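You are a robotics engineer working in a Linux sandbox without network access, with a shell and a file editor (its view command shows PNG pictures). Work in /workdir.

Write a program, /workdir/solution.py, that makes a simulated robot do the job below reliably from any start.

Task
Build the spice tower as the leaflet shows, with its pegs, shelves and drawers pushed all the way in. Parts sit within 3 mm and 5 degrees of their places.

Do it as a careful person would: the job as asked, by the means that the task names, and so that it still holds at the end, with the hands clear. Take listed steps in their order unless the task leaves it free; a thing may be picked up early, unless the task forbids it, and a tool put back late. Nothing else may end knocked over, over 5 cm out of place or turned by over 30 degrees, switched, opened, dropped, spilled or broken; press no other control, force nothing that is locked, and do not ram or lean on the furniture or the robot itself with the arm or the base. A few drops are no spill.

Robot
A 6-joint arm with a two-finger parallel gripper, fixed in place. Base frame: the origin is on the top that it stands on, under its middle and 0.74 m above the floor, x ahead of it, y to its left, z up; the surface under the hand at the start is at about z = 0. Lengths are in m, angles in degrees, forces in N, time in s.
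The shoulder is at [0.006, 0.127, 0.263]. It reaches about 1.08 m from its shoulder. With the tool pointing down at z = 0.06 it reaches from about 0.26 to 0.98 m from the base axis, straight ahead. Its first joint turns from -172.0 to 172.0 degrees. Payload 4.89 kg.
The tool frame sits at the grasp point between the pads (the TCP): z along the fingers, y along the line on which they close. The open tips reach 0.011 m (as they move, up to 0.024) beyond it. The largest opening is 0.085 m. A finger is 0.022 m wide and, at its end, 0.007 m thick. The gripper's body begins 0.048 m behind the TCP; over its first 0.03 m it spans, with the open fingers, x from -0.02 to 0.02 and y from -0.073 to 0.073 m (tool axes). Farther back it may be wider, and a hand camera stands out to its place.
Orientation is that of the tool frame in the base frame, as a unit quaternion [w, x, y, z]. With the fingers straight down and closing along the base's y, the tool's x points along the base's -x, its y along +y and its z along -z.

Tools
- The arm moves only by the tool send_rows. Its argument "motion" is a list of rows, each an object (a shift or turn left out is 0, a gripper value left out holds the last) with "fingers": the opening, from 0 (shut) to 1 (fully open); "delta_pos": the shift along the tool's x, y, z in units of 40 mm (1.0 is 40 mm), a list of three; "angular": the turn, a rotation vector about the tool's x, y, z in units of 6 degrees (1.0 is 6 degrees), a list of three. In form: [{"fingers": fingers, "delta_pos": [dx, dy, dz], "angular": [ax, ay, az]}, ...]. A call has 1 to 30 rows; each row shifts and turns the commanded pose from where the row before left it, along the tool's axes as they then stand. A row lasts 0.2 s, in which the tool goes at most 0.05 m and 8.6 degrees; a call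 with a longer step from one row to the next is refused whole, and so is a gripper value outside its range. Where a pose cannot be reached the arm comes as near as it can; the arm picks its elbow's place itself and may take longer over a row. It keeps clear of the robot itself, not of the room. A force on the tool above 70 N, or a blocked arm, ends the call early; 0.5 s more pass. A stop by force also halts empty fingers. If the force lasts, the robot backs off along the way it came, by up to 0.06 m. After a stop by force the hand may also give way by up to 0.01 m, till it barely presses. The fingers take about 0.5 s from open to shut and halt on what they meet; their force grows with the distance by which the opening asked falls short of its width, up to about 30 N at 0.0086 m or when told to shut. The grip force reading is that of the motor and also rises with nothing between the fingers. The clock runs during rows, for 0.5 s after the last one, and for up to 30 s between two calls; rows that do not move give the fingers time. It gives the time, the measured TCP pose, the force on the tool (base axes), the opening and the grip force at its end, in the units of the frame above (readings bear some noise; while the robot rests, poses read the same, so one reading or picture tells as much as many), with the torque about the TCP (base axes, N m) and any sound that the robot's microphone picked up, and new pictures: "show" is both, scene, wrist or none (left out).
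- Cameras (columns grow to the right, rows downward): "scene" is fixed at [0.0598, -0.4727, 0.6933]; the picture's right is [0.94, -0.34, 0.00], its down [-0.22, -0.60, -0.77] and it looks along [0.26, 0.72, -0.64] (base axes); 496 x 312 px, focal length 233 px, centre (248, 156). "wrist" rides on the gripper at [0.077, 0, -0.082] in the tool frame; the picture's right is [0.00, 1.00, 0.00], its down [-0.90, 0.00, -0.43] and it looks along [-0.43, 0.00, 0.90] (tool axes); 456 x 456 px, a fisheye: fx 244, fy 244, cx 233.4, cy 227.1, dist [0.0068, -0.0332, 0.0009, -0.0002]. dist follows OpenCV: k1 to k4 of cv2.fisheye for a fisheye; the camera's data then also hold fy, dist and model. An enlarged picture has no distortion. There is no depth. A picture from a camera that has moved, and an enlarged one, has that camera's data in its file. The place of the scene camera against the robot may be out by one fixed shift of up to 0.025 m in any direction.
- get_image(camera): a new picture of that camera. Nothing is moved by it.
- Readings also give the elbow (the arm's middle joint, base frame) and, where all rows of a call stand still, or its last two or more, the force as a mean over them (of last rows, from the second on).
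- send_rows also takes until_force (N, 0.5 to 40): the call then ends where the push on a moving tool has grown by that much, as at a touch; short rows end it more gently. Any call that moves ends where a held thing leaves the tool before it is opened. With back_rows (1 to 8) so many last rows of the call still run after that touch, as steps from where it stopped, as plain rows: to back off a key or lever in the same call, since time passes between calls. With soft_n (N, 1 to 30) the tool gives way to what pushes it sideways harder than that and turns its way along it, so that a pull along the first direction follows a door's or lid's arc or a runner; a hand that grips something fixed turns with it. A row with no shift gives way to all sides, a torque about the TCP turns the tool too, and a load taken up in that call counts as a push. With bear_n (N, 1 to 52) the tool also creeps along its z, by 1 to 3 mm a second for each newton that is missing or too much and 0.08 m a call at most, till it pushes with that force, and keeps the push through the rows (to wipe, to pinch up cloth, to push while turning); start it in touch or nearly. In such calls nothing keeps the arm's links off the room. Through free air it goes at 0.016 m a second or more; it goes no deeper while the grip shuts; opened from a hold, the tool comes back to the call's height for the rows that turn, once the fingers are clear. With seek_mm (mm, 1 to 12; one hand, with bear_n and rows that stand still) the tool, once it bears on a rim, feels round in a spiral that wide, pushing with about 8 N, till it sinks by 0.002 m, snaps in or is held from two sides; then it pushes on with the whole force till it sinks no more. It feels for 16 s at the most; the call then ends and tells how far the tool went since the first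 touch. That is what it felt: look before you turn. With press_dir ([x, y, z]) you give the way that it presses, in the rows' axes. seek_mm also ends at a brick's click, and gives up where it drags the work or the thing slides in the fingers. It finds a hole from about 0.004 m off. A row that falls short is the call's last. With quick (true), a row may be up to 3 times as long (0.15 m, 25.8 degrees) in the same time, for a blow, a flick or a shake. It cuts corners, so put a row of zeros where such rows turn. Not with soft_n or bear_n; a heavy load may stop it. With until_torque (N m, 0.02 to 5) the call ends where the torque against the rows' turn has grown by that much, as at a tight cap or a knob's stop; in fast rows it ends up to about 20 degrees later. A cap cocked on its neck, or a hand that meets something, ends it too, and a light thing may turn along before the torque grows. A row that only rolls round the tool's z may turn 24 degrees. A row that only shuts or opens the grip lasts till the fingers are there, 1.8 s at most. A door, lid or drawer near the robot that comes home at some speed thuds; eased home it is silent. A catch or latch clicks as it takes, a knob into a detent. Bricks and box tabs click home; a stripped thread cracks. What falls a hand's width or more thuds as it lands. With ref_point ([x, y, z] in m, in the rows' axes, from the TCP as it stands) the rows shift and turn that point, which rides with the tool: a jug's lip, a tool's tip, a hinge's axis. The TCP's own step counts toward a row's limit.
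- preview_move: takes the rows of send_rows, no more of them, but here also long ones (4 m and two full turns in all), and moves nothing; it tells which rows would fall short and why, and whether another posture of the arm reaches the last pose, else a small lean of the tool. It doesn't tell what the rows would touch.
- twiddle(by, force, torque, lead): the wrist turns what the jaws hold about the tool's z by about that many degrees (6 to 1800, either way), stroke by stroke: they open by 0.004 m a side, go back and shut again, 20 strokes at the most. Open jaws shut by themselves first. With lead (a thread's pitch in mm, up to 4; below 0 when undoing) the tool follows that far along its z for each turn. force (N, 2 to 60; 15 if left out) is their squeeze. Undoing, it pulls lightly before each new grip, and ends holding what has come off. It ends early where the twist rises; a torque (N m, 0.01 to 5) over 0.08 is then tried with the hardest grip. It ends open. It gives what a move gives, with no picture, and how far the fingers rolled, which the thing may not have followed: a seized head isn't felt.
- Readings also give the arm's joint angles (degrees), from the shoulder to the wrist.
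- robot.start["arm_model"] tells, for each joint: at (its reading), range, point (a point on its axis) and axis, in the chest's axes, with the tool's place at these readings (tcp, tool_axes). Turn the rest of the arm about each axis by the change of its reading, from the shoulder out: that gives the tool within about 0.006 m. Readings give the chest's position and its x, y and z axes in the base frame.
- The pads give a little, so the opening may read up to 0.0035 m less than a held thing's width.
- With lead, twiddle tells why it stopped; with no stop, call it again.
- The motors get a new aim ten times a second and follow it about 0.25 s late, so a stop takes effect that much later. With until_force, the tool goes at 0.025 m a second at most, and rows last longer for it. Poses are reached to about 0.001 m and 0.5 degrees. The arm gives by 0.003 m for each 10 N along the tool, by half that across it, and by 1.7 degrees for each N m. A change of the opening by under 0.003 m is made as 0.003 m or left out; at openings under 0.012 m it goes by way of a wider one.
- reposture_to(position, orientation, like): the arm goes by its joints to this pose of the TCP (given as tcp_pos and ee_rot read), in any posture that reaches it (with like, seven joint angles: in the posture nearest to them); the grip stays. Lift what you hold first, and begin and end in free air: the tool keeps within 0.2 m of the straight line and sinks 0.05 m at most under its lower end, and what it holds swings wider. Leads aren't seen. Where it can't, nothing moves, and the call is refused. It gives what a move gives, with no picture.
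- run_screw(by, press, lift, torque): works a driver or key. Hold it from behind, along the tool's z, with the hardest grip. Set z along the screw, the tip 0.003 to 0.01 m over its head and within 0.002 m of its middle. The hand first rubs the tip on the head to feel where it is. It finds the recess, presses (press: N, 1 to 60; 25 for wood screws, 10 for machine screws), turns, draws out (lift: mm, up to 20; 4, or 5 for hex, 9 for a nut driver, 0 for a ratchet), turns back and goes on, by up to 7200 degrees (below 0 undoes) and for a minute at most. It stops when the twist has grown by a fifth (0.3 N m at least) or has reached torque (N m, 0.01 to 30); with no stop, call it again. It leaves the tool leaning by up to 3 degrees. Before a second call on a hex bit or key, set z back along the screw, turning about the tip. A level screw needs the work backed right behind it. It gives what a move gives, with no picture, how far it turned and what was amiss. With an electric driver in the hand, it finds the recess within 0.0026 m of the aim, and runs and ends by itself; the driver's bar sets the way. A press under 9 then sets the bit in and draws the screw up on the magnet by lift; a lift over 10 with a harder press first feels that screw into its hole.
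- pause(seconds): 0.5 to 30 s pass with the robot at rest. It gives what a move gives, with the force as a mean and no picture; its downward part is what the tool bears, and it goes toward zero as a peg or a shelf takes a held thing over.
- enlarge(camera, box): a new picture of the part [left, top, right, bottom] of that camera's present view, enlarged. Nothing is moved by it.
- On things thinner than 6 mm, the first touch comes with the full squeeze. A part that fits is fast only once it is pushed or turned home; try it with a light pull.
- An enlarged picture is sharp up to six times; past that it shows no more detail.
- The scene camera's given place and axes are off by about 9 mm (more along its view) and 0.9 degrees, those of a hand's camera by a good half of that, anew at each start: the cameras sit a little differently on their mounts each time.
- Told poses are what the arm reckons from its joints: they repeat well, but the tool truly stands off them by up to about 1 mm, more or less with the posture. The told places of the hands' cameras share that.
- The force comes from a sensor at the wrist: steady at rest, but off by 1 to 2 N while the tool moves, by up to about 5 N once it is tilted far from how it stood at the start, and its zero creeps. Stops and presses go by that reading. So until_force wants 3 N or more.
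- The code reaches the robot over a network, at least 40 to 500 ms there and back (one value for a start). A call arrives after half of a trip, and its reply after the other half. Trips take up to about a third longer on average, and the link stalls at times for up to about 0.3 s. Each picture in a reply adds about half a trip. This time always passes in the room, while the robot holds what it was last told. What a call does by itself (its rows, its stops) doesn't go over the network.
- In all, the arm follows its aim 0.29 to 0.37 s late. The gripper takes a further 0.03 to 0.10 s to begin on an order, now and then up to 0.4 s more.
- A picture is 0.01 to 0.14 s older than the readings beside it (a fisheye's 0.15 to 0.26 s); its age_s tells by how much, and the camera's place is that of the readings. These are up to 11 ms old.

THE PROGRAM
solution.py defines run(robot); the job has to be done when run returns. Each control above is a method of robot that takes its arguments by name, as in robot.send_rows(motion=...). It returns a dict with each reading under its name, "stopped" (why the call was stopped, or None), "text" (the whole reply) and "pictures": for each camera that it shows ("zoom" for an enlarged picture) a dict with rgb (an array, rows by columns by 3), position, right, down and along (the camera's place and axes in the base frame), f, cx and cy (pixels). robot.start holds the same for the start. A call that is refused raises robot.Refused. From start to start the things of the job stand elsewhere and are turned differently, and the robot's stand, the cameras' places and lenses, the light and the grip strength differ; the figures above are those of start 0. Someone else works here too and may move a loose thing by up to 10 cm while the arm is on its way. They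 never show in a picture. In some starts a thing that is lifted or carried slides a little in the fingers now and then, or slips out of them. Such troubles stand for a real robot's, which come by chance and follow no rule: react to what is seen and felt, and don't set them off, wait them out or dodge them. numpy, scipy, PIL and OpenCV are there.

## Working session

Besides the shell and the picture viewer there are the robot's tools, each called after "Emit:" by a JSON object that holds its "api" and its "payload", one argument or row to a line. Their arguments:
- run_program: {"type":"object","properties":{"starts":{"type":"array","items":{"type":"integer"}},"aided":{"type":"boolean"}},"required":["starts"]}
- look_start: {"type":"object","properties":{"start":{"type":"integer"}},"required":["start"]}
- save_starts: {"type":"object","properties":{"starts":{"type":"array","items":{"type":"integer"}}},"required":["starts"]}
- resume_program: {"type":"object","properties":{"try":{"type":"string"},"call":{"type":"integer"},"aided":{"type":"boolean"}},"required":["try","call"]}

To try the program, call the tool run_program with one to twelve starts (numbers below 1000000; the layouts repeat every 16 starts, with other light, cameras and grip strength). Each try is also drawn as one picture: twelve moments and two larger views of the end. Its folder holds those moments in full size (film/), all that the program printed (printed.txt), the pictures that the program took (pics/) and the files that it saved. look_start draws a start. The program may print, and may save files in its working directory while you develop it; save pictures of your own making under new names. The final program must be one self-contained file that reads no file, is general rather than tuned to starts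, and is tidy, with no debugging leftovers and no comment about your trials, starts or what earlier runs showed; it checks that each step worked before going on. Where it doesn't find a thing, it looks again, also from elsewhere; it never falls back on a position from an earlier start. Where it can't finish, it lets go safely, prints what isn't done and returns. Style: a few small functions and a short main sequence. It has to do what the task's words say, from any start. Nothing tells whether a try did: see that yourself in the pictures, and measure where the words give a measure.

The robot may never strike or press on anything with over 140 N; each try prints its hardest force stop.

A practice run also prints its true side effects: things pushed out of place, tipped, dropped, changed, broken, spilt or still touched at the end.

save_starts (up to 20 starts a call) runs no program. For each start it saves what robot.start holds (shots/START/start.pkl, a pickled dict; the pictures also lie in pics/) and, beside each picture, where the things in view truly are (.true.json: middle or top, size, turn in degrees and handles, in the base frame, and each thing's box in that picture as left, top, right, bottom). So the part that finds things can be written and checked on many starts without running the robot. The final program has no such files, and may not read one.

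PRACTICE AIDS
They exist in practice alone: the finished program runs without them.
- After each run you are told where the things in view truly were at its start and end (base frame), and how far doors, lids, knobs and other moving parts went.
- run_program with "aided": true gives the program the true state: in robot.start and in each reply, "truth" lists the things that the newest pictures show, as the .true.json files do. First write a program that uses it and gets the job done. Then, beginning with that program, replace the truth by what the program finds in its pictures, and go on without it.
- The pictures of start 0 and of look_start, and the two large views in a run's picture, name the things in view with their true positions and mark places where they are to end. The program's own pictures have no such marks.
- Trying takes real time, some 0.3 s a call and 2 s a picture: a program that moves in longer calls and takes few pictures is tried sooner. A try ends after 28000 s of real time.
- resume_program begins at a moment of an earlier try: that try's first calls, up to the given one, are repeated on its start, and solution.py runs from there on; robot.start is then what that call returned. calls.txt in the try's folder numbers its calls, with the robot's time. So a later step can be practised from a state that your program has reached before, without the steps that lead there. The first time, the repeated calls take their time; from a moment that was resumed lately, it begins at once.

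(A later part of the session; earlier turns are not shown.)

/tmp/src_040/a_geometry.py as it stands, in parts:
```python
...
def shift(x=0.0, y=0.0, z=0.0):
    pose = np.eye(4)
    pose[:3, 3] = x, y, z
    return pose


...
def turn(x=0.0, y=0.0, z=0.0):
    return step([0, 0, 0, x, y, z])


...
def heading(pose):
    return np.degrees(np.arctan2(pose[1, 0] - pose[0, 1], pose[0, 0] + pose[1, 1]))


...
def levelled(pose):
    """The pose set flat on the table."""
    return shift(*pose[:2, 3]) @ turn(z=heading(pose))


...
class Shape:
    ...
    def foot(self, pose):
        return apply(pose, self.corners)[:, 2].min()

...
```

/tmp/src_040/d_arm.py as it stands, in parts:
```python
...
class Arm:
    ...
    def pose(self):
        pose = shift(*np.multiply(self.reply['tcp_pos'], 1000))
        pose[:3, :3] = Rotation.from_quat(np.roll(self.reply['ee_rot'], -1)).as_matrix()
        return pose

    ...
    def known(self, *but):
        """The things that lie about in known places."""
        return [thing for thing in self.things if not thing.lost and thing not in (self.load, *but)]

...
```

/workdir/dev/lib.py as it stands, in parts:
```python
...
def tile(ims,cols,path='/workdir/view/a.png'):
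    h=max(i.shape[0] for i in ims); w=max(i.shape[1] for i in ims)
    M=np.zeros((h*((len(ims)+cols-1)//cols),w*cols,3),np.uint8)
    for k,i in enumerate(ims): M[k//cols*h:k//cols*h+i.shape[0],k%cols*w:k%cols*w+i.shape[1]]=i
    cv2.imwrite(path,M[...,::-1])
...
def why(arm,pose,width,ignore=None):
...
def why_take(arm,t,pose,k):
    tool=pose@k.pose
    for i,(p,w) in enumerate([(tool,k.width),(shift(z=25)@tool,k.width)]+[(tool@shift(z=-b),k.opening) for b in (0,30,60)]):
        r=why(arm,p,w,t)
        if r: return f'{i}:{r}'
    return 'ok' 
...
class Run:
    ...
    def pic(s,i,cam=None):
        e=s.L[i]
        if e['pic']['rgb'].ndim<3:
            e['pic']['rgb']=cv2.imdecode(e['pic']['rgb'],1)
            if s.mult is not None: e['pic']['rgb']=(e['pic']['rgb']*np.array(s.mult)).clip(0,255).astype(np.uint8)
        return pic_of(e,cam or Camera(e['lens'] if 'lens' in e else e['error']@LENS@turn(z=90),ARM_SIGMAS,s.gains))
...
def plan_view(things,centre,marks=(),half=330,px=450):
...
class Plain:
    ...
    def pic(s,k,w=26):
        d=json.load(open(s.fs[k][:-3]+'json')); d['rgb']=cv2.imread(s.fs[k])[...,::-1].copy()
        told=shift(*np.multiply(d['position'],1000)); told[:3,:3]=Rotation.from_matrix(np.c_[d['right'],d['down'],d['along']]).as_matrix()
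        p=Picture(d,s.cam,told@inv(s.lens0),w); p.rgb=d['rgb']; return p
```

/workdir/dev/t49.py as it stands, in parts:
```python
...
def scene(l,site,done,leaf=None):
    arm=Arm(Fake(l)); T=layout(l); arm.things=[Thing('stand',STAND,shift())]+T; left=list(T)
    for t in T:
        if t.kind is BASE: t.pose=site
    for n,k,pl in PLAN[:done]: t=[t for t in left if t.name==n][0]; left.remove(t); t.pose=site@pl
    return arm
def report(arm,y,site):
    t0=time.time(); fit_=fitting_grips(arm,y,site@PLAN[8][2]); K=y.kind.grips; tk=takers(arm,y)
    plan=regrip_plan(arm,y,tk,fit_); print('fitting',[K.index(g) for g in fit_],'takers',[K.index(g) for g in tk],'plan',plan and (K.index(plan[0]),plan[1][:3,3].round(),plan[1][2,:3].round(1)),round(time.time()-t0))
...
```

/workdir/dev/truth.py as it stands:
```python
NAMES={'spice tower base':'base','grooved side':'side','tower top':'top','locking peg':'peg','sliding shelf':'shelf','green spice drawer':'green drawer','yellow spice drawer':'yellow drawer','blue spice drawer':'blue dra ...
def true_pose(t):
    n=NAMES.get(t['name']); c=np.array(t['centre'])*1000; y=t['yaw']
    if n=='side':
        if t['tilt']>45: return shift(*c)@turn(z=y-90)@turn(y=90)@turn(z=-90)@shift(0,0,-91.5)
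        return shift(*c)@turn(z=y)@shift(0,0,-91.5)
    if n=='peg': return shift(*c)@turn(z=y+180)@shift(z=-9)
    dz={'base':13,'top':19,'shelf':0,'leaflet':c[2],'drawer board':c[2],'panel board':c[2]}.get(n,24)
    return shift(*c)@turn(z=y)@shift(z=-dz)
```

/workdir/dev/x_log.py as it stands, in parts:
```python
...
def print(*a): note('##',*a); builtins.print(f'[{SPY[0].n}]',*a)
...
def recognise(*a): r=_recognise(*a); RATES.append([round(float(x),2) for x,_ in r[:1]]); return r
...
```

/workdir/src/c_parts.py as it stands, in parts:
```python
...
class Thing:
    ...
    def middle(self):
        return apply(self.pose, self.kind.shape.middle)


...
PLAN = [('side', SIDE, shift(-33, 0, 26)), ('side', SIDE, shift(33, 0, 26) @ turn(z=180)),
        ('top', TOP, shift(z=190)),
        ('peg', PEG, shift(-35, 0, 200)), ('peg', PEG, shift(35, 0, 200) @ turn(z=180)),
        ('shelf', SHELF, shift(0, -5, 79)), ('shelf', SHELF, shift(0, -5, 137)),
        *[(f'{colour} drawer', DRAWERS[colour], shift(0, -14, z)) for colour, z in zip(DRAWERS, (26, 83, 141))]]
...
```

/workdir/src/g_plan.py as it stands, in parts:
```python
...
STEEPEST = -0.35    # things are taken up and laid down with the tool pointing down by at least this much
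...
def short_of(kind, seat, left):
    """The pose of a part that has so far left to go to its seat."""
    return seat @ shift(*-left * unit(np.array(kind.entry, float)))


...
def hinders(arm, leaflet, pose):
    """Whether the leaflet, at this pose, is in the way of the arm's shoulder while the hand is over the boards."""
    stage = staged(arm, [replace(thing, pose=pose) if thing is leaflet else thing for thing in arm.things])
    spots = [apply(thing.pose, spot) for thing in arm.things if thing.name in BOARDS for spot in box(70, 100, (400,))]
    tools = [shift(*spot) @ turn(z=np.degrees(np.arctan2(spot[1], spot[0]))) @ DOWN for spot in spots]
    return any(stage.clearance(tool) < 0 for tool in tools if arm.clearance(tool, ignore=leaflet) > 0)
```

```bash
cd /workdir && cat src/g_* src/h_*
```

```text
# ---------------------------------------------------------------- choosing grips and places

STEEPEST = -0.35    # things are taken up and laid down with the tool pointing down by at least this much


def room(arm, thing, stations, slack=0):
    """The least clearance over tool poses and openings; it gives up at the first that has none."""
    gap = np.inf
    for pose, width in stations:
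        gap = min(gap, -np.inf if joints_for(pose, slack) is None else arm.clearance(pose, width, ignore=thing))
        if gap <= 0:
            break
    return gap


def lifting(thing, pose, grip):
    """The poses through which a thing is lifted. If it swivels in the grip, it is first reared up on its far end."""
    shape, poses = thing.kind.shape, [pose]
    if grip.swivels:
        pads, axis = (pose @ grip.pose)[:3, 3], unit(np.cross(pose[:3, 2], (0, 0, 1)))
        poses = [shape.set_on(swung(pose, pads, axis * angle), shape.foot(pose) + angle / 20)
                 for angle in np.linspace(0, max(tilt(pose) - 20, 0), 16)]
    return poses + [shift(z=25) @ poses[-1]]


def room_to_take(arm, thing, pose, grip):
    """The clearance for taking the thing up, or laying it down, at this pose."""
    tool = pose @ grip.pose
    if tool[2, 2] > STEEPEST or room(arm, thing, [(tool, grip.opening)]) <= 0:
        return -np.inf
    poses = lifting(thing, pose, grip)
    return room(arm, thing, [(tool @ shift(z=-back), grip.opening) for back in (0, 30, 60)]
                + [(lifted @ grip.pose, grip.width) for lifted in poses[:-1:3] + poses[-1:]])


def short_of(kind, seat, left):
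    """The pose of a part that has so far left to go to its seat."""
    return seat @ shift(*-left * unit(np.array(kind.entry, float)))


def room_to_fit(arm, thing, seat, grip, run_up=40, slack=0):
    """The clearance for putting the thing into its seat, and how much is then left to push."""
    kind, length, seat = thing.kind, norm(thing.kind.entry), shift(z=thing.kind.lift) @ seat
    for left in np.linspace(0.65, 1, 4) * kind.pushed if kind.pushed else [0]:
        tool = short_of(kind, seat, left) @ grip.pose
        gap = room(arm, thing, [(tool @ shift(z=-back), grip.opening) for back in (0, 30, 60)]
                   + [(short_of(kind, seat, far) @ grip.pose, grip.width) for far in (left, length, length + run_up)], slack)
        if gap > 0:
            break
    return gap, left


def choose_push(arm, thing, seat):
    """A way to push the part into its seat for which the hand has room, if there is one."""
    for push in thing.kind.pushes:
        if room(arm, thing, [(short_of(thing.kind, seat, far) @ push.pose, push.width) for far in (4, 70)]) > 0:
            return push


def obstacles(arm, thing, height):
    """The shapes and poses of what a thing at this height has to keep off; above a board, only its rack counts."""
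    return [(RACKS[other.name] if other.name in BOARDS and height > 4 else other.kind.shape, other.pose)
            for other in arm.known(thing) if other.name not in BOARDS or height < 19] \
        + [(FORECOURT, other.pose) for other in arm.things if other.kind is BASE and thing.name.endswith('drawer')]


def free_space(arm, thing, pose):
    """How far the thing, at this pose, is from all others."""
    own = thing.kind.shape
    return min(min(shape.distance(apply(inv(place) @ pose, own.points)).min(),
                   norm(outside(apply(inv(pose) @ place, shape.points), own.low, own.high), axis=1).min())
               for shape, place in obstacles(arm, thing, own.foot(pose)))


def fitting_grips(arm, thing, seat):
    """The grips with which the thing can be put into its seat; those that take a stretched arm come last."""
    start = short_of(thing.kind, seat, norm(thing.kind.entry) + 40)
    return sorted((grip for grip in thing.kind.grips if grip.final and room_to_fit(arm, thing, seat, grip)[0] > 0),
                  key=lambda grip: joints_for(start @ grip.pose, LEEWAY)[2] < 36)


def taking_grips(arm, thing, pose, candidates):
    return (grip for grip in candidates if room_to_take(arm, thing, pose, grip) > 0)


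def untried(thing, pose, candidates):
    """Those of the grips that have not come to nothing twice on the thing at this pose."""
    here = [grip for grip, place in thing.tries if norm(between(place, pose)) < 8]
    return [grip for grip in candidates if here.count(grip) < 2]


def choose_part(arm, loose, seat):
    """Which of these like parts to take for the seat, the grips that fit there, and one that takes it as it lies."""
    fitting = fitting_grips(arm, loose[0], seat)
    for thing in loose:
        for grip in taking_grips(arm, thing, thing.pose, untried(thing, thing.pose, fitting)):
            return thing, fitting, grip
    return loose[0], fitting, None


def inland(arm, spots):
    """How far the spots lie within the part of the table that the things of the job span."""
    corners = np.vstack([apply(thing.pose, thing.kind.shape.corners) for thing in arm.known() if thing.kind is not STAND])
    rim = ConvexHull(corners[corners[:, 2] < 10, :2]).equations
    return -(spots[..., :2] @ rim[:, :2].T + rim[:, 2]).max(-1)


def spare_spots(arm, thing):
    """Roomy spots on the boards and on the table between the things of the job, near to the thing if possible."""
    boards = [other.pose for other in arm.things if other.name in BOARDS]
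    spots = np.vstack([apply(board, box(tuple(range(-400, 401, 25)), tuple(range(-300, 301, 25)), (0,))) for board in boards])
    spots = spots[inland(arm, spots) > 45]
    spots[:, 2] = 8 * np.any([(abs(apply(inv(board), spots)[:, :2]) < 92).all(1) for board in boards], axis=0)
    merits = -norm(spots - thing.middle, axis=1) / 25
    for height in (0, 8):
        level = spots[:, 2] == height
        gaps = [shape.distance(apply(inv(place), spots[level] + (0, 0, 5))) for shape, place in obstacles(arm, thing, height)]
        merits[level] += np.min(gaps, axis=0).clip(max=thing.kind.shape.radius + 45)
    for _ in range(8):
        spot = spots[merits.argmax()]
        merits[norm(spots - spot, axis=1) < 70] = -np.inf
        yield spot


def spare_poses(arm, thing):
    """Poses in which the thing could be laid, at the spare spots or about where it is; roomy and near ones first."""
    shape = thing.kind.shape
    spots = [*spare_spots(arm, thing), (*thing.middle[:2], shape.foot(thing.pose))]
    stands = [shift(*spot) @ turn(z=yaw) for spot in spots for yaw in range(0, 360, 30)]
    poses = [stand @ lying(shape, lie, 0) for lie in thing.kind.lies[:4] for stand in stands]
    if thing.kind is SIDE:
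        board = next(other.pose for other in arm.things if other.name == 'panel board')
        poses = [board @ shift(x, y) @ turn(z=yaw + way) @ lying(shape, lie, 24) for lie in SIDE.lies[2:4] for way in BOTH
                 for x, y in ((-10, 66), (-30, 80), (10, 80)) for yaw in (0, 15, -15, 30, -30, 45, -45)] + poses
    spaces = [(min(free_space(arm, thing, pose), 40), norm(apply(pose, shape.middle) - thing.middle), pose) for pose in poses]
    return [pose for space, _, pose in sorted(spaces, key=lambda entry: entry[1] / 12 - entry[0]) if space > 4]


def lettings_go(arm, thing, poses, candidates):
    """Grips, each with a pose in which it can let the thing go so that it settles in one of these poses."""
    shape = thing.kind.shape
    for (lift, *tilts), grip in itertools.product(thing.kind.drops, candidates):
        swing = swung(shift(), shape.middle, grip.pose[:3, :2] @ tilts)
        for pose in poses:
            if (pose @ swing @ grip.pose)[2, 2] < STEEPEST:
                tilted = shape.set_on(pose @ swing, shape.foot(pose) + lift)
                if hand_shape(round(grip.width)).foot(tilted @ grip.pose) > shape.foot(pose) + 1 \
                        and room_to_take(arm, thing, tilted, grip) > 0.7:
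                    yield grip, tilted


def takers(arm, thing):
    """All grips that take the thing as it lies, the most upright first."""
    firm = untried(thing, thing.pose, [grip for grip in thing.kind.grips if not grip.swivels])
    return sorted(taking_grips(arm, thing, thing.pose, firm), key=lambda grip: round((thing.pose @ grip.pose)[2, 2], 1))


def regrip_plan(arm, thing, candidates, fitting):
    """One of the grips and a pose to let the part go in, on the shortest way to a fitting grip; None if there is none."""
    poses, useful = spare_poses(arm, thing), fitting
    for _ in range(3 if candidates else 0):
        goals = [pose for pose in poses if any(taking_grips(arm, thing, shift(z=-0.7) @ pose, untried(thing, pose, useful)))]
        for plan in lettings_go(arm, thing, goals, candidates):
            return plan
        useful = [grip for grip in thing.kind.grips if any(lettings_go(arm, thing, goals, [grip]))]


def shove_merit(arm, thing, way):
    """How good a push by this shift would be: the thing should stay clear of the others and become easy to take."""
    gaps = [free_space(arm, thing, shift(*way * share + (0, 0, 1)) @ thing.pose) for share in (0.25, 0.5, 0.75, 1)]
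    merit = 2 * min(inland(arm, thing.middle + way), 20) + RANDOM.normal(0, 5)
    if min(gaps) < 0.5:
        return merit + 5 * np.minimum(gaps, 2).sum() - norm(way) - 50
    return merit + min(gaps[-1], 40) + 50 * any(taking_grips(arm, thing, shift(*way) @ thing.pose, thing.kind.grips[::3]))


def shove_plan(arm, thing):
    """Where the shut fingers begin and end a push that takes the thing into the open; None if they have no room."""
    shape, hand = thing.kind.shape, hand_shape(0)
    ways = [turn(z=yaw)[:3, 0] * far for yaw in range(0, 360, 15) for far in (25, 60)]
    ways = [way for way in ways if inland(arm, thing.middle + way) > min(inland(arm, thing.middle), 30)]
    for way in sorted(ways, key=lambda way: -shove_merit(arm, thing, way))[:24]:
        frame = shift(*thing.middle) @ turn(z=np.degrees(np.arctan2(way[1], way[0])))
        outline = apply(inv(frame) @ thing.pose, shape.points)
        outline = outline[abs(outline[:, 1]) < 12]
        rear = outline[outline[:, 0] < outline[:, 0].min() + 8]
        for height, cant, lean, roll in itertools.product((rear[:, 2].min() + 2, rear[:, 2].max() - 3), (0, 25, -25, 45, -45),
                                                          (0, -25, 25, -45), (90, -90, 0, 180)):
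            posture = turn(x=cant) @ turn(y=lean) @ turn(z=roll) @ DOWN @ shift(z=-fingertips(0))
            tools = [frame @ hand.set_on(shift(rear[:, 0].min() + far) @ posture, height)
                     for far in np.linspace(-16, norm(way) - 8, 4)]
            if room(arm, None, [(tools[0] @ shift(z=-back), 0) for back in (0, 30, 60)]) > 0 \
                    and room(arm, thing, [(tool, 0) for tool in (*tools, tools[-1] @ shift(z=-60))]) > 0:
                return tools[0], tools[-1]


def staged(arm, things):
    """A stand-in for the arm that has to keep clear of these things."""
    stage = copy(arm)
    stage.things = things
    return stage


def rehearse(arm, site):
    """Whether the arm has room to fit every part, with the tower at this site."""
    stage = staged(arm, [replace(thing, pose=site if thing.kind is BASE else thing.pose) for thing in arm.things])
    left = list(stage.things)
    for name, kind, place in PLAN:
        thing, fitting, grip = choose_part(stage, [thing for thing in left if thing.name == name], site @ place)
        racked = kind is SIDE and abs(thing.pose[2, 1]) > 0.9
        if not fitting or (racked and not grip) or (kind.pushed and not choose_push(stage, thing, site @ place)):
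            return False
        left.remove(thing)
        thing.pose = site @ place
    return True


def workable(arm, site, slack):
    """Whether the tower can be built at this site, even if it stands a little off."""
    return all(rehearse(arm, site @ step(np.multiply(slack, (x, y, 0, 0, 0, z))))
               for x, y, z in ((0, 0, 0), (2, 2, 1), (-2, 2, -1), (2, -2, -1), (-2, -2, 1)))


def choose_site(arm, base):
    """A grip for the base and a site between the boards at which the tower can be built."""
    first, second = (thing.pose[:3, 3] for thing in arm.things if thing.name in BOARDS)
    gap = shift(*(first + second)[:2] / 2) @ turn(z=np.degrees(np.arctan2(*(second - first)[1::-1])))
    for yaw, x, y in sorted(itertools.product(range(-180, 180, 20), (0, -30, 30), (-20, 20, -60, 60)),
                            key=lambda site: abs(site[0]) + abs(site[1]) + abs(site[2]) / 2):
        site = gap @ shift(x, y) @ turn(z=yaw - 90)
        if free_space(arm, base, site) > 15 and workable(arm, site, 5):
            for grip in taking_grips(arm, base, site, taking_grips(arm, base, base.pose, BASE.grips)):
                return grip, site
    raise Setback('there is no site at which the arm can build the tower')


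def hinders(arm, leaflet, pose):
    """Whether the leaflet, at this pose, is in the way of the arm's shoulder while the hand is over the boards."""
    stage = staged(arm, [replace(thing, pose=pose) if thing is leaflet else thing for thing in arm.things])
    spots = [apply(thing.pose, spot) for thing in arm.things if thing.name in BOARDS for spot in box(70, 100, (400,))]
    tools = [shift(*spot) @ turn(z=np.degrees(np.arctan2(spot[1], spot[0]))) @ DOWN for spot in spots]
    return any(stage.clearance(tool) < 0 for tool in tools if arm.clearance(tool, ignore=leaflet) > 0)


# ---------------------------------------------------------------- handling

def let_go(arm, opening):
    if arm.load:
        arm.release()
    arm.fingers(opening)
    arm.slide(arm.aim @ shift(z=-60), 70)


def take(arm, eyes, thing, grip):
    """Closes the fingers on the thing and lifts it clear."""
    thing.tries.append((grip, thing.pose))
    arm.fingers(grip.opening)
    arm.travel(thing.pose @ grip.pose @ shift(z=-60))
    eyes.confirm(thing)
    arm.slide(thing.pose @ grip.pose @ shift(z=-40))
    try:
        if ease(arm, [thing.pose @ grip.pose], speed=25) > 2:
            arm.mistrust(thing.middle, 130)
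            raise Setback(f'the fingers met something on their way to the {thing.name}')
        eyes.confirm(thing)
        arm.fingers(0)
        if abs(arm.width - grip.width) > 3.5:
            raise Setback(f'the fingers missed the {thing.name}')
    except Setback:
        let_go(arm, grip.opening)
        thing.lost = True
        raise
    arm.load, arm.grip, arm.hold = thing, grip, inv(grip.pose)
    if not arm.slide([pose @ grip.pose for pose in lifting(thing, arm.aim @ arm.hold, grip)[1:]], 50) or not eyes.measure_hold():
        raise Setback(f'the {thing.name} did not come up as it should')


def lay_down(arm, eyes, pose):
    """Sets the held thing down at the pose, feeling for the surface."""
    *lowering, above = lifting(arm.load, pose, arm.grip)
    arm.travel(above @ inv(arm.hold))
    eyes.measure_hold()
    arm.slide([shift(z=12) @ lowered @ inv(arm.hold) for lowered in lowering[::-1]], 50)
    ease(arm, [shift(z=height) @ pose @ inv(arm.hold) for height in (2, 0.5, -1)], 2.5)
    let_go(arm, arm.grip.opening)


def shove(arm, start, end):
    """Pushes what lies between these poses along with the shut fingers, gently."""
    arm.fingers(0)
    arm.travel(start @ shift(z=-60))
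    arm.slide(start @ shift(z=-30))
    if ease(arm, [start], speed=25) < 2:
        arm.slide(end, 25, until_force=6)
    arm.slide(arm.aim @ shift(z=-60), 70)


def ease(arm, poses, limit=4, speed=15):
    """Goes through the poses, feeling at each, till a force over the limit resists. Gives the way that is left."""
    calm, way = arm.force, unit(poses[-1][:3, 3] - arm.aim[:3, 3])
    for pose in poses:
        if not arm.slide(pose, speed, rest=4, until_force=max(6, limit + 2)) or (calm - arm.force) @ way > limit:
            break
    return (poses[-1] - arm.pose)[:3, 3] @ way


def touch_down(arm, pose):
    """Lowers the load to about this pose till it bears on something, and gives the height over the pose at which it touched."""
    forces = []
    for height in np.arange(3.6, -5, -0.6):
        arm.slide(shift(z=height) @ pose, 10, rest=4)
        if forces and arm.force[2] - np.mean(forces) > 1.1:
            return arm.pose[2, 3] - pose[2, 3]
        forces.append(arm.force[2])
    raise Setback(f'the {arm.load.name} does not come down on anything')


def approach(arm, eyes, tower, pose):
    """Takes the tool to a pose against the tower, and measures the tower from there or else from elsewhere."""
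    arm.travel(tower.base.pose @ pose)
    if not eyes.measure_tower(tower):
        eyes.find_tower(tower)
        if not tower.parts and not workable(arm, tower.base.pose, 2):
            tower.base.lost = True
            raise Setback('the base has been moved')
        arm.travel(tower.base.pose @ pose)


def insert(arm, eyes, tower, place):
    """Lines the held part up with its seat by sight, and eases it in as far as the fingers have room."""
    thing, kind, length = arm.load, arm.load.kind, norm(arm.load.kind.entry)
    closing = arm.grip.pose[:3, 1]
    unsure = unit(np.cross(kind.entry, closing)) if kind.entry[2] else np.array([0, 0, -1])
    over = np.array([0, 0, 5 * (kind is PEG)])    # a peg must not catch on the top's edge

    def tool(far, aside=(0, 0, 0)):
        return tower.base.pose @ short_of(kind, place, far) @ shift(*aside) @ shift(z=kind.lift) @ inv(arm.hold)

    def measure_hold():
        if not eyes.measure_hold():
            raise Setback(f'the {thing.name} does not sit right in the fingers')

    def line_up(aside):
        """Comes before the mouth of the seat. A peg finds its height by touching the top."""
        arm.slide(tool(length + 3, aside + over), 30, rest=4)
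        if kind is PEG:
            aside = aside + (0, 0, touch_down(arm, tool(length + 3, aside)) + 0.55 + aside[2] / 3)
            for height in (2, 0):
                arm.slide(tool(length + 3, aside + (0, 0, height)), 10, rest=4)
        return aside

    def entered(left, aside):
        """A peg that rubs takes the loose top along with next to no force, so it is drawn back by what the top has moved."""
        if kind is PEG:
            left = min(left + eyes.measure_sway(tower, place), length)
            arm.slide(tool(left, aside), 10)
        return left < length - 4.5

    approach(arm, eyes, tower, inv(tower.base.pose) @ tool(length + 40, over))
    start = arm.aim
    measure_hold()
    try:
        for aside in (np.zeros(3), 1.3 * unsure, -1.3 * unsure, closing, -closing):
            arm.slide(tool(length + 9, aside + over), 40, rest=4)
            measure_hold()
            eyes.measure_tower(tower, spreads=(1, 2))
            gap, left = room_to_fit(arm, thing, tower.base.pose @ place, replace(arm.grip, pose=inv(arm.hold)), run_up=3, slack=4)
            if gap < -1:
                raise Setback(f'the hand has no room to put the {thing.name} in')
            aside = line_up(aside)
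            stations = [length - 1, length - 4, *np.linspace(length - 8, left, int(length - left) // 12 + 2)]
            if ease(arm, [tool(far, aside) for far in stations], 8 if kind.entry[2] else 1.2) < 2.5 and entered(left, aside):
                let_go(arm, arm.grip.opening)
                return tower.add(thing)
            arm.slide(tool(length + 3, aside), 20, rest=0)
        raise Setback(f'the {thing.name} does not go in')
    except Setback:
        arm.slide([tool(length + 9, over), start], 30)
        raise


def shortfall(tower, thing, place):
    """How far the part still has to go into its place."""
    return -between(place, tower.parts[thing])[:3] @ unit(np.array(thing.kind.entry, float))


def push_home(arm, eyes, tower, thing, place):
    """Pushes a peg, a shelf or a drawer in with the fingertips."""
    push, short = choose_push(arm, thing, tower.base.pose @ place), max(shortfall(tower, thing, place), 0)
    if not push:
        raise Setback(f'the hand has no room to push the {thing.name}')

    def tool(far):
        return short_of(thing.kind, tower.base.pose @ place, far) @ push.pose

    arm.fingers(push.opening)
    approach(arm, eyes, tower, inv(tower.base.pose) @ tool(70))
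    arm.slide(tool(short + 16), 50, rest=4)
    left = ease(arm, [tool(far) for far in [*np.linspace(short, 0, int(short) // 10 + 2), -1.2, -2.4]], 1.5) - 2.4
    thing.pose = short_of(thing.kind, tower.base.pose @ place, max(left, 0))
    tower.add(thing)
    arm.slide(tool(left + 7), 8, rest=0)
    arm.slide(tool(70), 70)
```

```bash
cd /workdir && cat src/i_*; cat dev/t49.py; cat dev/lib.py
```

```text
# ---------------------------------------------------------------- the job

class Job:
    """The steps of the job. Each may be begun again after a setback."""

    def __init__(self, robot):
        self.arm = Arm(robot)
        self.eyes = Eyes(self.arm)
        self.tower = self.leaflet = self.leaflet_home = None
        self.fitted = {}    # the part that was put in at each step of the plan

    def persist(self, action, *arguments, patience=12):
        """Begins the action again after each setback, as long as the patience lasts."""
        while patience > 0:
            try:
                self.arm.recover()
                if self.arm.load:
                    self.put_back()
                return action(*arguments)
            except (Setback, self.arm.robot.Refused) as setback:
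                print(f'Setback: {setback}.')
                patience -= getattr(setback, 'gravity', 1)
        raise Setback('the step is given up')

    def put_back(self):
        """Lays the load down where it was taken, or else where the hand can."""
        arm, thing = self.arm, self.arm.load
        grip = replace(arm.grip, pose=inv(arm.hold))
        poses = (pose for pose in [thing.pose, *spare_poses(arm, thing)] if room_to_take(arm, thing, pose, grip) > -0.5)
        lay_down(arm, self.eyes, next(poses, thing.pose))
        thing.lost = True

    def discover(self, name, kind, pictures, centre, reach):
        matches = recognise(kind, pictures, centre, reach, self.arm.things)
        if not matches or matches[0][0] < LIKELY:
            raise Setback(f'the {name} is not to be seen')
        self.arm.things.append(Thing(name, kind, matches[0][1]))
        return self.arm.things[-1]

    def survey(self):
        """Finds the base, the leaflet and the boards from high up, and with them how the camera sits."""
        arm, eyes = self.arm, self.eyes
        del arm.things[1:]
        arm.slide(shift(z=470 - arm.aim[2, 3]) @ arm.aim, 200)
        sweep, over = [], []
        for azimuth in np.array([15, -15, -45]) + RANDOM.uniform(-5, 5):
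            arm.travel(turn(z=azimuth) @ shift(620, 0, 470) @ DOWN)
            sweep.append(eyes.picture())
        calibrate_on_table(eyes.camera, sweep)
        calibrate_on_pads(eyes.camera, sweep)
        base = self.discover('base', BASE, sweep, (450, -100), 750)
        azimuth = max(np.degrees(np.arctan2(base.middle[1], base.middle[0])), -52)
        for roll in np.array([-105, 0, 105]) + RANDOM.uniform(-10, 10):
            arm.travel(turn(z=azimuth) @ shift(min(norm(base.middle[:2]), 680), 0, 470) @ turn(z=roll) @ DOWN)
            over.append(eyes.picture())
        self.leaflet = self.discover('leaflet', LEAFLET, over, base.middle, 520)
        for name, kind in PACKED_BOARDS.items():
            board = self.discover(name, kind, over, base.middle, 520)
            board.pose = levelled(board.pose)
        self.tower = Tower(base)
        self.calibrate()

    def calibrate(self):
        base = self.tower.base
        pictures = self.eyes.views(base.middle, 100, 250, 4, (35, 22, 48))
        base.pose, misfit = calibrate_on_base(self.eyes.camera, pictures, base.pose)
        if len(pictures) < 2 or misfit > 4:
            raise Setback('the pictures of the base do not agree')

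    def move_leaflet(self, pose):
        arm, leaflet = self.arm, self.leaflet
        grip = next(taking_grips(arm, leaflet, pose, taking_grips(arm, leaflet, leaflet.pose, LEAFLET.grips)), None)
        if grip is None:
            raise Setback('there is no way to take the leaflet')
        take(arm, self.eyes, leaflet, grip)
        if self.leaflet_home is None:
            self.leaflet_home = levelled(leaflet.pose)
        lay_down(arm, self.eyes, pose)

    def clear_leaflet(self):
        """Stands the leaflet a little aside if the arm's shoulder would touch it."""
        if self.leaflet.lost:
            self.eyes.find(self.leaflet)
        pose = levelled(self.leaflet.pose)
        if hinders(self.arm, self.leaflet, pose):
            places = (pose @ shift(way * (far + 30)) for far in range(60, 220, 20) for way in (1, -1)
                      if not hinders(self.arm, self.leaflet, pose @ shift(way * far, 20)))
            self.move_leaflet(next(places, pose))
            self.calibrate()

    def return_leaflet(self):
        for _ in range(3 * (self.leaflet_home is not None)):
            self.eyes.find(self.leaflet)
            if norm(between(self.leaflet_home, self.leaflet.pose)) < 20:
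                return
            self.move_leaflet(self.leaflet_home)

    def find_parts(self, board):
        """Finds the parts that came on a board."""
        arm, eyes = self.arm, self.eyes
        pictures = eyes.wide_views(board.middle)
        board.pose = levelled(fit(board.kind.shape, board.pose, np.diag([25, 25, 0.3, 0.01, 0.01, 2]), pictures).pose)
        arm.things = [thing for thing in arm.things if thing.name not in dict(ON_BOARD[board.name])]
        for name, spot in ON_BOARD[board.name]:
            part = Thing(name, next(kind for other, kind, _ in PLAN if other == name), board.pose, lost=True)
            places = [apply(board.pose, spot)] if spot else eyes.leads(part, board.middle, pictures)
            if not any(eyes.spot(part, place) for place in places):
                eyes.find(part)
            arm.things.append(part)
        board.kind = BOARDS[board.name]

    def set_base(self):
        """Leaves the base where the tower can be built, moving it there if need be."""
        arm, eyes, base = self.arm, self.eyes, self.tower.base
        for _ in range(3):
            eyes.find(base)
            eyes.find_front(base)
            eyes.confirm(base)
            if workable(arm, base.pose, 3):
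                return
            grip, site = choose_site(arm, base)
            take(arm, eyes, base, grip)
            lay_down(arm, eyes, site)
        raise Setback('the base does not stand where the tower can be built')

    def lay_anew(self, thing, fitting, stage):
        """Moves or turns a part so that it comes nearer to being taken for fitting. False if there is no way."""
        plan = regrip_plan(stage, thing, takers(self.arm, thing), fitting)
        if plan:
            take(self.arm, self.eyes, thing, plan[0])
            lay_down(self.arm, self.eyes, plan[1])
            thing.lost = True
        return bool(plan)

    def push_out(self, thing):
        """Pushes a part that cannot be taken into the open. False if there is no way."""
        plan, thing.lost = shove_plan(self.arm, thing), True
        if plan:
            shove(self.arm, *plan)
            self.arm.mistrust(thing.middle + (plan[1] - plan[0])[:3, 3], thing.kind.shape.radius)
        return bool(plan)

    def clear_forecourt(self, but):
        """Lays the loose drawers elsewhere that are in the way in front of the tower."""
        for thing in self.arm.known(but, *self.tower.parts):
            if thing.name.endswith('drawer') and collide(FORECOURT, self.tower.base.pose, thing.kind.shape, thing.pose):
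                if not self.lay_anew(thing, thing.kind.grips, self.arm):
                    self.push_out(thing)

    def find_lost(self):
        if any(thing.lost for thing in (self.tower.base, *self.tower.parts)):
            if self.tower.parts:
                self.eyes.find_tower(self.tower)
            else:
                self.set_base()
        for thing in self.arm.things:
            if thing.lost:
                self.eyes.find(thing)

    def lay_out(self):
        """Readies the small parts while the tower is not yet in the hand's way."""
        arm, site = self.arm, self.tower.base.pose
        stage = staged(arm, arm.things + [Thing('tower', assembly(3), site)])
        for thing in arm.things * 3:
            self.find_lost()
            fitting = [grip for name, _, place in PLAN[3:] if name == thing.name
                       for grip in fitting_grips(stage, thing, site @ place)]
            if fitting and not any(taking_grips(stage, thing, thing.pose, fitting if thing.kind is PEG else thing.kind.grips)):
                self.lay_anew(thing, fitting, stage)

    def fetch(self, name, place):
        """Takes a part of that name in a grip with which it can be fitted, laying it anew if need be."""
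        arm, eyes = self.arm, self.eyes
        loose = [thing for thing in arm.things if thing.name == name and thing not in self.tower.parts]
        for _ in range(5):
            self.find_lost()
            thing, fitting, grip = choose_part(arm, loose, self.tower.base.pose @ place)
            if grip:
                take(arm, eyes, thing, grip)
                return thing
            if not fitting:
                self.clear_forecourt(thing)
            elif not any(self.lay_anew(thing, fitting, arm) for thing in loose) and not any(map(self.push_out, loose)):
                break
        raise Setback(f'the {name} cannot be taken the right way')

    def fit_part(self, number, allowances=(1.2, 1.6, 2.2)):
        """Does one step of the plan, and sees that the part is home: within the next allowance after each push."""
        arm, eyes, tower = self.arm, self.eyes, self.tower
        name, kind, place = PLAN[number]
        self.find_lost()
        if self.fitted.get(number) not in tower.parts:
            self.fitted[number] = self.fetch(name, place)
            insert(arm, eyes, tower, place)
            if kind.pushed:
                push_home(arm, eyes, tower, self.fitted[number], place)
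        thing = self.fitted[number]
        for allowed in allowances:
            eyes.inspect(tower, thing)
            if shortfall(tower, thing, place) < (2.5 if kind.entry[2] else allowed):
                tower.done = max(tower.done, number + 1)
                return
            if kind.pushed:
                push_home(arm, eyes, tower, thing, place)
        raise Setback(f'the {name} is not all the way in')

    def look_over(self):
        """Checks the drawers and the pegs once more. A push on one peg eases the other out a little, so these take turns."""
        for number in (9, 8, 7):
            self.persist(self.fit_part, number)
        for number in (4, 3, 4, 3):
            self.persist(self.fit_part, number, (1.9, 1.9, 2.2))

    def withdraw(self):
        """Takes the hand clear; what it still holds is first set down right below."""
        arm = self.arm
        arm.recover()
        if arm.load:
            ease(arm, [shift(z=-arm.load.kind.shape.foot(arm.aim @ arm.hold)) @ arm.aim], speed=25)
            let_go(arm, arm.grip.opening)
        arm.travel(raised(arm.aim, 420))


def run(robot):
    job = Job(robot)
    try:
        job.persist(job.survey)
        job.persist(job.clear_leaflet)
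        for board in [thing for thing in job.arm.things if thing.name in BOARDS]:
            job.persist(job.find_parts, board)
        job.persist(job.set_base)
        job.persist(job.lay_out)
        for number in range(len(PLAN)):
            job.persist(job.fit_part, number)
        job.look_over()
        print('The tower is built.')
    except Setback:
        print('Not done:', ', '.join(name for name, _, _ in PLAN[job.tower.done if job.tower else 0:]) or 'the last check')
    with suppress(Setback):
        job.persist(job.return_leaflet, patience=6)
    with suppress(Setback):
        job.withdraw()
exec(open('/workdir/dev/lib.py').read())
def scene(l,site,done,leaf=None):
    arm=Arm(Fake(l)); T=layout(l); arm.things=[Thing('stand',STAND,shift())]+T; left=list(T)
    for t in T:
        if t.kind is BASE: t.pose=site
    for n,k,pl in PLAN[:done]: t=[t for t in left if t.name==n][0]; left.remove(t); t.pose=site@pl
    return arm
def report(arm,y,site):
    t0=time.time(); fit_=fitting_grips(arm,y,site@PLAN[8][2]); K=y.kind.grips; tk=takers(arm,y)
    plan=regrip_plan(arm,y,tk,fit_); print('fitting',[K.index(g) for g in fit_],'takers',[K.index(g) for g in tk],'plan',plan and (K.index(plan[0]),plan[1][:3,3].round(),plan[1][2,:3].round(1)),round(time.time()-t0))
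if __name__=='__main__':
    site=shift(654,8)@turn(z=-44); arm=scene(0,site,8); y=[t for t in arm.things if 'yellow' in t.name][0]
    y.pose=shift(1053,348)@turn(z=-72); report(arm,y,site)
    print({k:why_take(arm,y,y.pose,g) for k,g in enumerate(y.kind.grips) if not (w:=why_take(arm,y,y.pose,g)).startswith('0:ik') and (y.pose@g.pose)[2,2]<STEEPEST})
    R=Plain('040_start120',(360,-477,-173)); site=shift(359,-483)@turn(z=-86); arm=scene(8,site,8); y=[t for t in arm.things if 'yellow' in t.name][0]
    for ks in ((168,169),(180,181)):
        P=[R.pic(k,0) for k in ks]; m=recognise(y.kind,P,np.array([700,-520,30.]),80,arm.known(y)); y.pose=m[0][1]
        print(round(m[0][0],2),y.middle.round(),'up',y.pose[2,:3],'foot',y.kind.shape.foot(y.pose).round(1)); report(arm,y,site)
import glob,pickle,sys,time,json
def _load(g):
    for f in sorted(glob.glob('/workdir/src/[a-z]_*.py')):
        exec(compile(open(f).read(),f,'exec'),g)
_load(globals())
np.set_printoptions(precision=2,suppress=True,linewidth=170)
def tile(ims,cols,path='/workdir/view/a.png'):
    h=max(i.shape[0] for i in ims); w=max(i.shape[1] for i in ims)
    M=np.zeros((h*((len(ims)+cols-1)//cols),w*cols,3),np.uint8)
    for k,i in enumerate(ims): M[k//cols*h:k//cols*h+i.shape[0],k%cols*w:k%cols*w+i.shape[1]]=i
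    cv2.imwrite(path,M[...,::-1])
exec(open('/workdir/dev/truth.py').read())
KINDS={'base':BASE,'side':SIDE,'top':TOP,'peg':PEG,'shelf':SHELF,'leaflet':LEAFLET,**BOARDS,**{c+' drawer':k for c,k in DRAWERS.items()}}
def survey_dir(l): return f'/workdir/runs/010_start{l}' if l<4 else f'/workdir/runs/011_start{l+16}'
def layout(l):
    T=[Thing(n,KINDS.get(n,DRAWER),p) for n,p in pickle.load(open(survey_dir(l)+'/things.pkl','rb'))]
    T=[t for t in T if t.name!='leaflet']+[t for t in T if t.name=='leaflet'][:1]
    for t in T:
        if t.name=='peg' and t.pose[2,3]<-1: t.pose=shift(z=9)@t.pose@turn(x=90)@shift(z=-9)
    if l==3: [t for t in T if 'yellow' in t.name][0].pose=shift(856,-589,4)@turn(z=-29)
    return T
def why(arm,pose,width,ignore=None):
    q=joints_for(pose)
    if q is None:
        R=JOINT_RANGES.copy(); JOINT_RANGES[:]=[-999,999]; q=joints_for(pose); JOINT_RANGES[:]=R
        return f'ik{None if q is None else [(i+1,round(v)) for i,v in enumerate(q) if not R[i,0]<=v<=R[i,1]]}'
    g=arm.clearance(pose,width,ignore)
    if g>0: return ''
    T=arm.things; out=[]; H=globals()['SAFE_HEIGHT']; globals()['SAFE_HEIGHT']=-1e4
    for t in [None]+T:
        if t is ignore and t: continue
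        arm.things=[t] if t else []
        h=arm.clearance(pose,width)
        if h<=0: out.append(f"{t.name if t else 'table'}{h:.0f}")
        if h<=0 and not t: break
    arm.things=T; globals()['SAFE_HEIGHT']=H
    return ','.join(out) or f'zone{g:.0f}' 
def why_take(arm,t,pose,k):
    tool=pose@k.pose
    for i,(p,w) in enumerate([(tool,k.width),(shift(z=25)@tool,k.width)]+[(tool@shift(z=-b),k.opening) for b in (0,30,60)]):
        r=why(arm,p,w,t)
        if r: return f'{i}:{r}'
    return 'ok' 
def survey_log(l): return pickle.load(open(survey_dir(l)+'/log.pkl','rb'))
class Fake:
    def __init__(s,l): s.start=pickle.load(open(f'/workdir/shots/{l}/start.pkl','rb'))
def pic_of(e,cam):
    p=Picture(e['pic'],cam,e['T'],e['w']); p.rgb=e['pic']['rgb']; return p
def overlay(p,items,others=(),sc=1.0,colour=(0,255,255)):
    im=cv2.resize(p.rgb,None,fx=sc,fy=sc,interpolation=cv2.INTER_CUBIC); im=(255*(im/255)**0.7).astype(np.uint8)
    for k,(shape,pose) in enumerate(items):
        for q in Outline(shape,pose,p,[*others,*items[:k],*items[k+1:]]).pixels*sc:
            if sc>1.2: cv2.circle(im,tuple(q.astype(int)),1,colour,-1)
            else: im[int(q[1]),int(q[0])]=colour
    return im
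def perr(shape,a,b,sym=()):
    "middle error in world, rotation error deg (min over symmetries)"
    d=apply(a,shape.middle)-apply(b,shape.middle)
    r=min((between(b@S,a)[3:] for S in (np.eye(4),*sym)),key=norm)
    return np.r_[d,r]
def load(s,run='014'):
    L=pickle.load(open(f'/workdir/runs/{run}_start{s}/log.pkl','rb')); cam=Camera(np.eye(4),SWIVEL_SIGMAS); P={}
    for e in L: P.setdefault(e['tag'],[]).append(pic_of(e,cam))
    return L,P,cam
def middles(s,run='014'):
    "true middles by name from all the truths in the log"
    d={}
    for e in pickle.load(open(f'/workdir/runs/{run}_start{s}/log.pkl','rb')):
        for t in e['truth'] or []:
            n=NAMES.get(t['name']); c=np.array(t['centre'])*1000
            if n and not any(norm(c-x[0])<15 for x in d.get(n,[])): d.setdefault(n,[]).append((c,t))
    return d
def show(res,kind,tr,n=3):
    out=[]; seen=[]
    for r,q in res:
        m=apply(q,kind.shape.middle)
        if any(norm(m-x)<25 for x in seen): continue
        seen.append(m); d=min(norm(m-x) for x in tr); out.append(f"{r*100:.0f}"+(f'*{d:.0f}' if d<25 else ''))
    return ' '.join(out[:n])

MULTS={'':None,'over':(1.5,1.5,1.5),'pink':(1.15,0.97,0.85),'cyan':(0.85,1,1.1),'dark':(.6,.6,.6)}
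def hues(t): return t@HUES
class Run:
    def __init__(s,d,mult=None):
        s.L=pickle.load(open(f'/workdir/runs/{d}/log.pkl','rb')); s.mult=mult; s.gains=np.ones(3)
        if s.L and s.L[0]['tag']=='': c=Camera(None,None); calibrate_on_table(c,[s.pic(i) for i in range(3)]); s.gains=c.gains
    def pic(s,i,cam=None):
        e=s.L[i]
        if e['pic']['rgb'].ndim<3:
            e['pic']['rgb']=cv2.imdecode(e['pic']['rgb'],1)
            if s.mult is not None: e['pic']['rgb']=(e['pic']['rgb']*np.array(s.mult)).clip(0,255).astype(np.uint8)
        return pic_of(e,cam or Camera(e['lens'] if 'lens' in e else e['error']@LENS@turn(z=90),ARM_SIGMAS,s.gains))
    def things(s,i): return [Thing(n,{**KINDS,'stand':STAND}[n],p,l) for n,p,l in s.L[i]['things']]
    def truth(s,i,name): return [t for t in s.L[i]['truth'] or [] if NAMES.get(t['name'])==name]
def plan_view(things,centre,marks=(),half=330,px=450):
    im=np.full((px,px,3),255,np.uint8); f=lambda p:np.int32((np.asarray(p)[...,:2]-centre[:2])*(1,-1)*px/2/half+px/2)
    for t in sorted(things,key=lambda t:t.middle[2]):
        for pc in t.kind.shape.pieces:
            q=apply(t.pose,pc); c=int(220-min(q[:,2].max(),230)*.8); h=cv2.convexHull(f(q)); cv2.fillConvexPoly(im,h,(c,c,min(255,c+30))); cv2.polylines(im,[h],True,(0,0,0),1)
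    for shape,pose,col in marks:
        for pc in shape.pieces: cv2.polylines(im,[cv2.convexHull(f(apply(pose,pc)))],True,col,1)
    return im

class Plain:
    "pictures of a run without a log; base=(x,y,yaw) at the start calibrates the camera"
    def __init__(s,run,base):
        s.fs=sorted(glob.glob(f'/workdir/runs/{run}/pics/*.png'),key=lambda f:int(f.split('/')[-1].split('_')[0]))[2:]
        s.arm=Arm(Fake(0)); s.eyes=Eyes(s.arm); s.cam=s.eyes.camera; s.lens0=s.cam.lens
        P=[s.pic(k,85) for k in range(3)]; calibrate_on_table(s.cam,P); calibrate_on_pads(s.cam,P)
        b,m=calibrate_on_base(s.cam,[s.pic(k,85) for k in range(6,10)],shift(*base[:2])@turn(z=base[2])); s.misfit=m
    def pic(s,k,w=26):
        d=json.load(open(s.fs[k][:-3]+'json')); d['rgb']=cv2.imread(s.fs[k])[...,::-1].copy()
        told=shift(*np.multiply(d['position'],1000)); told[:3,:3]=Rotation.from_matrix(np.c_[d['right'],d['down'],d['along']]).as_matrix()
        p=Picture(d,s.cam,told@inv(s.lens0),w); p.rgb=d['rgb']; return p
```

```bash
cd /workdir && cat runs/040_start120/printed.txt | cut -c1-200 | head -40; cat > dev/t50.py <<'E'
exec(open('/workdir/dev/t49.py').read().split("if __name__")[0])
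site=shift(359,-483)@turn(z=-86); arm=scene(8,site,8)
for t in arm.things: print(t.name,t.pose[:3,3].round(),round(heading(t.pose)))
y=[t for t in arm.things if 'yellow' in t.name][0]; lf=[t for t in arm.things if t.name=='leaflet'][0]
print('hinders',hinders(arm,lf,lf.pose))
seat=site@PLAN[8][2]
for g in [g for g in y.kind.grips if g.final]:
    for left in (24,36,83,123):
        print(left,why(arm,short_of(y.kind,seat,left)@g.pose,g.width,y))
tile([plan_view(arm.things,np.array([500,-300]),half=600,px=800)],1)
E
python3 dev/t50.py; python3 - <<'E'
import json,glob
print(sorted(glob.glob('/workdir/runs/040_start120/*')))
E
```

```text
Setback: the yellow drawer slipped out of the fingers.
Setback: the yellow drawer cannot be taken the right way.
Setback: the yellow drawer cannot be taken the right way.
Setback: the yellow drawer cannot be taken the right way.
Setback: the yellow drawer cannot be taken the right way.
Setback: the yellow drawer cannot be taken the right way.
Setback: the yellow drawer cannot be taken the right way.
Setback: the yellow drawer cannot be taken the right way.
Setback: the yellow drawer is nowhere to be seen.
Setback: the yellow drawer is nowhere to be seen.
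Not done: yellow drawer, blue drawer
Setback: the leaflet slipped out of the fingers.
stand [0. 0. 0.] 0
base [ 359. -483.    0.] -86
side [ 357. -450.   26.] -86
peg [ 357. -448.  200.] -86
shelf [ 354. -483.   79.] -86
side [ 361. -516.   26.] 94
peg [ 361. -518.  200.] 94
shelf [ 354. -483.  137.] -86
top [ 359. -483.  190.] -86
green drawer [ 345. -484.   26.] -86
yellow drawer [ 744. -524.    6.] -2
blue drawer [ 519. -513.    8.] 2
panel board [ 110. -480.    0.] 0
drawer board [ 604. -447.    0.] 2
leaflet [ 379. -171.    0.] -6
hinders True
24 leaflet-13
36 leaflet-17
83 leaflet-32
123 leaflet-44
24 leaflet-4
36 leaflet-6
83 leaflet-20
123 leaflet-32
['/workdir/runs/040_start120/calls.txt', '/workdir/runs/040_start120/film', '/workdir/runs/040_start120/film.png', '/workdir/runs/040_start120/pics', '/workdir/runs/040_start120/printed.txt', '/workdir/runs/040_start120/solution.py']
```

View /workdir/view/a.png

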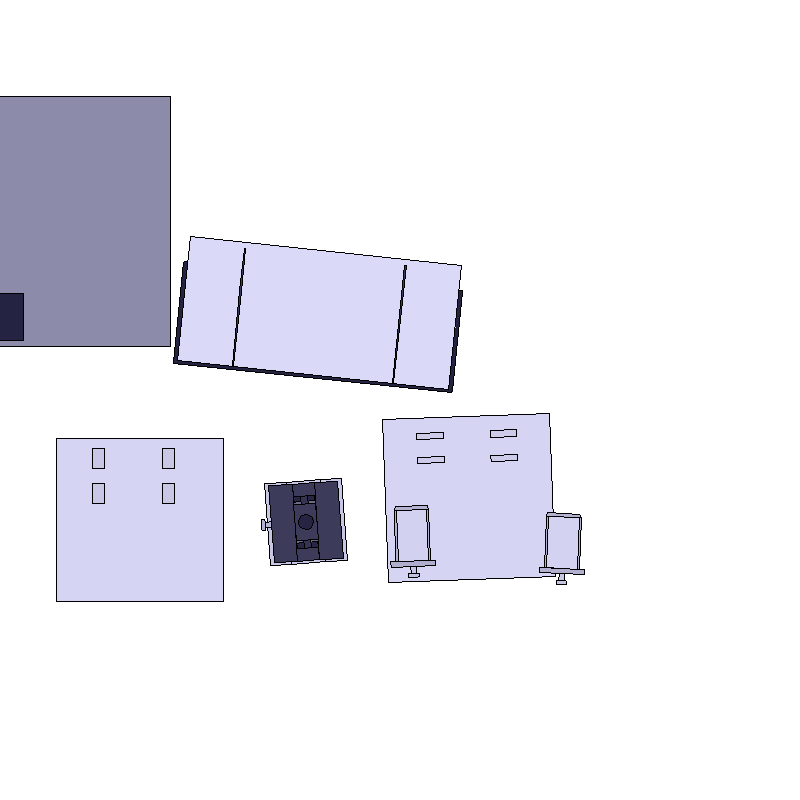

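```bash
cd /workdir && python3 - <<'E'
s=open('dev/t49.py').read()
s=s.replace("    return arm\n","""    lf=[t for t in T if t.name=='leaflet'][0]; pose=levelled(lf.pose)
    if hinders(arm,lf,pose):
        lf.pose=next((pose @ shift(way * (far + 30)) for far in range(60, 220, 20) for way in (1, -1) if not hinders(arm, lf, pose @ shift(way * far, 20))),pose)
    return arm
""",1)
open('dev/t49.py','w').write(s)
E
cat > dev/t50.py <<'E'
exec(open('/workdir/dev/t49.py').read().split("if __name__")[0])
R=Plain('040_start120',(360,-477,-173)); site=shift(359,-483)@turn(z=-86); arm=scene(8,site,8); y=[t for t in arm.things if 'yellow' in t.name][0]
print(len(R.fs))
for ks in ((168,169),(180,181)):
    P=[R.pic(k,0) for k in ks]; m=recognise(y.kind,P,np.array([700,-520,30.]),80,arm.known(y)); y.pose=m[0][1]
    print(round(m[0][0],2),y.middle.round(),'up',y.pose[2,:3],'foot',y.kind.shape.foot(y.pose).round(1),'yaxis',y.pose[:3,1]); report(arm,y,site)
    pickle.dump(y.pose,open(f'/tmp/y120_{ks[0]}.pkl','wb'))
    print({k:w for k,g in enumerate(y.kind.grips) if (y.pose@g.pose)[2,2]<STEEPEST for w in [why_take(arm,y,y.pose,g)]})
tile([plan_view(arm.things,np.array([500,-300]),half=600,px=500)]+[cv2.resize(p.rgb,(500,500)) for p in P],3)
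E
python3 dev/t50.py
```

```text
345
0.45 [ 695. -499.   31.] up [-0.   -0.03 -1.  ] foot 7.6 yaxis [ 0.99 -0.16 -0.03]
fitting [0, 1] takers [88, 89] plan None 14
{82: '0:side-72,peg-44,side-24,peg-15,shelf-39,top-64,blue drawer-9', 83: '0:side-72,peg-44,side-24,peg-15,shelf-39,top-64', 84: '0:side-50,peg-46,side-39,peg-43,top-67', 85: '0:side-50,peg-46,side-39,peg-43,top-67', 86: '0:side-68,peg-1,shelf-49,side-12,shelf-52,top-47,green drawer-40,blue drawer-10,drawer board-7', 87: '0:side-68,peg-1,shelf-49,side-12,shelf-52,top-47,green drawer-40,blue drawer-8', 88: 'ok', 89: 'ok', 110: '0:ik[(3, 0)]', 111: '0:ik[(3, 0)]', 112: '0:ik[(3, 0)]', 113: '0:ik[(3, 0)]'}
0.44 [ 672. -523.   31.] up [-0.   -0.02 -1.  ] foot 7.6 yaxis [ 0.67 -0.74 -0.02]
fitting [0, 1] takers [88] plan None 14
{82: '0:side-33,peg-16,shelf-23,top-29', 83: '0:ik[(6, 177)]', 84: '0:side-45,peg-32,top-55', 85: '0:ik[(6, 177)]', 86: '0:base-2,side-17,shelf-9,green drawer-3,drawer board-9,leaflet-8', 87: '0:ik[(6, 178)]', 88: 'ok', 89: '0:ik[(6, 177)]', 110: '0:ik[(3, 0)]', 111: '0:ik[(3, 0), (6, 179)]', 112: '0:ik[(3, 0)]', 113: '0:ik[(3, 0), (6, 179)]'}
```

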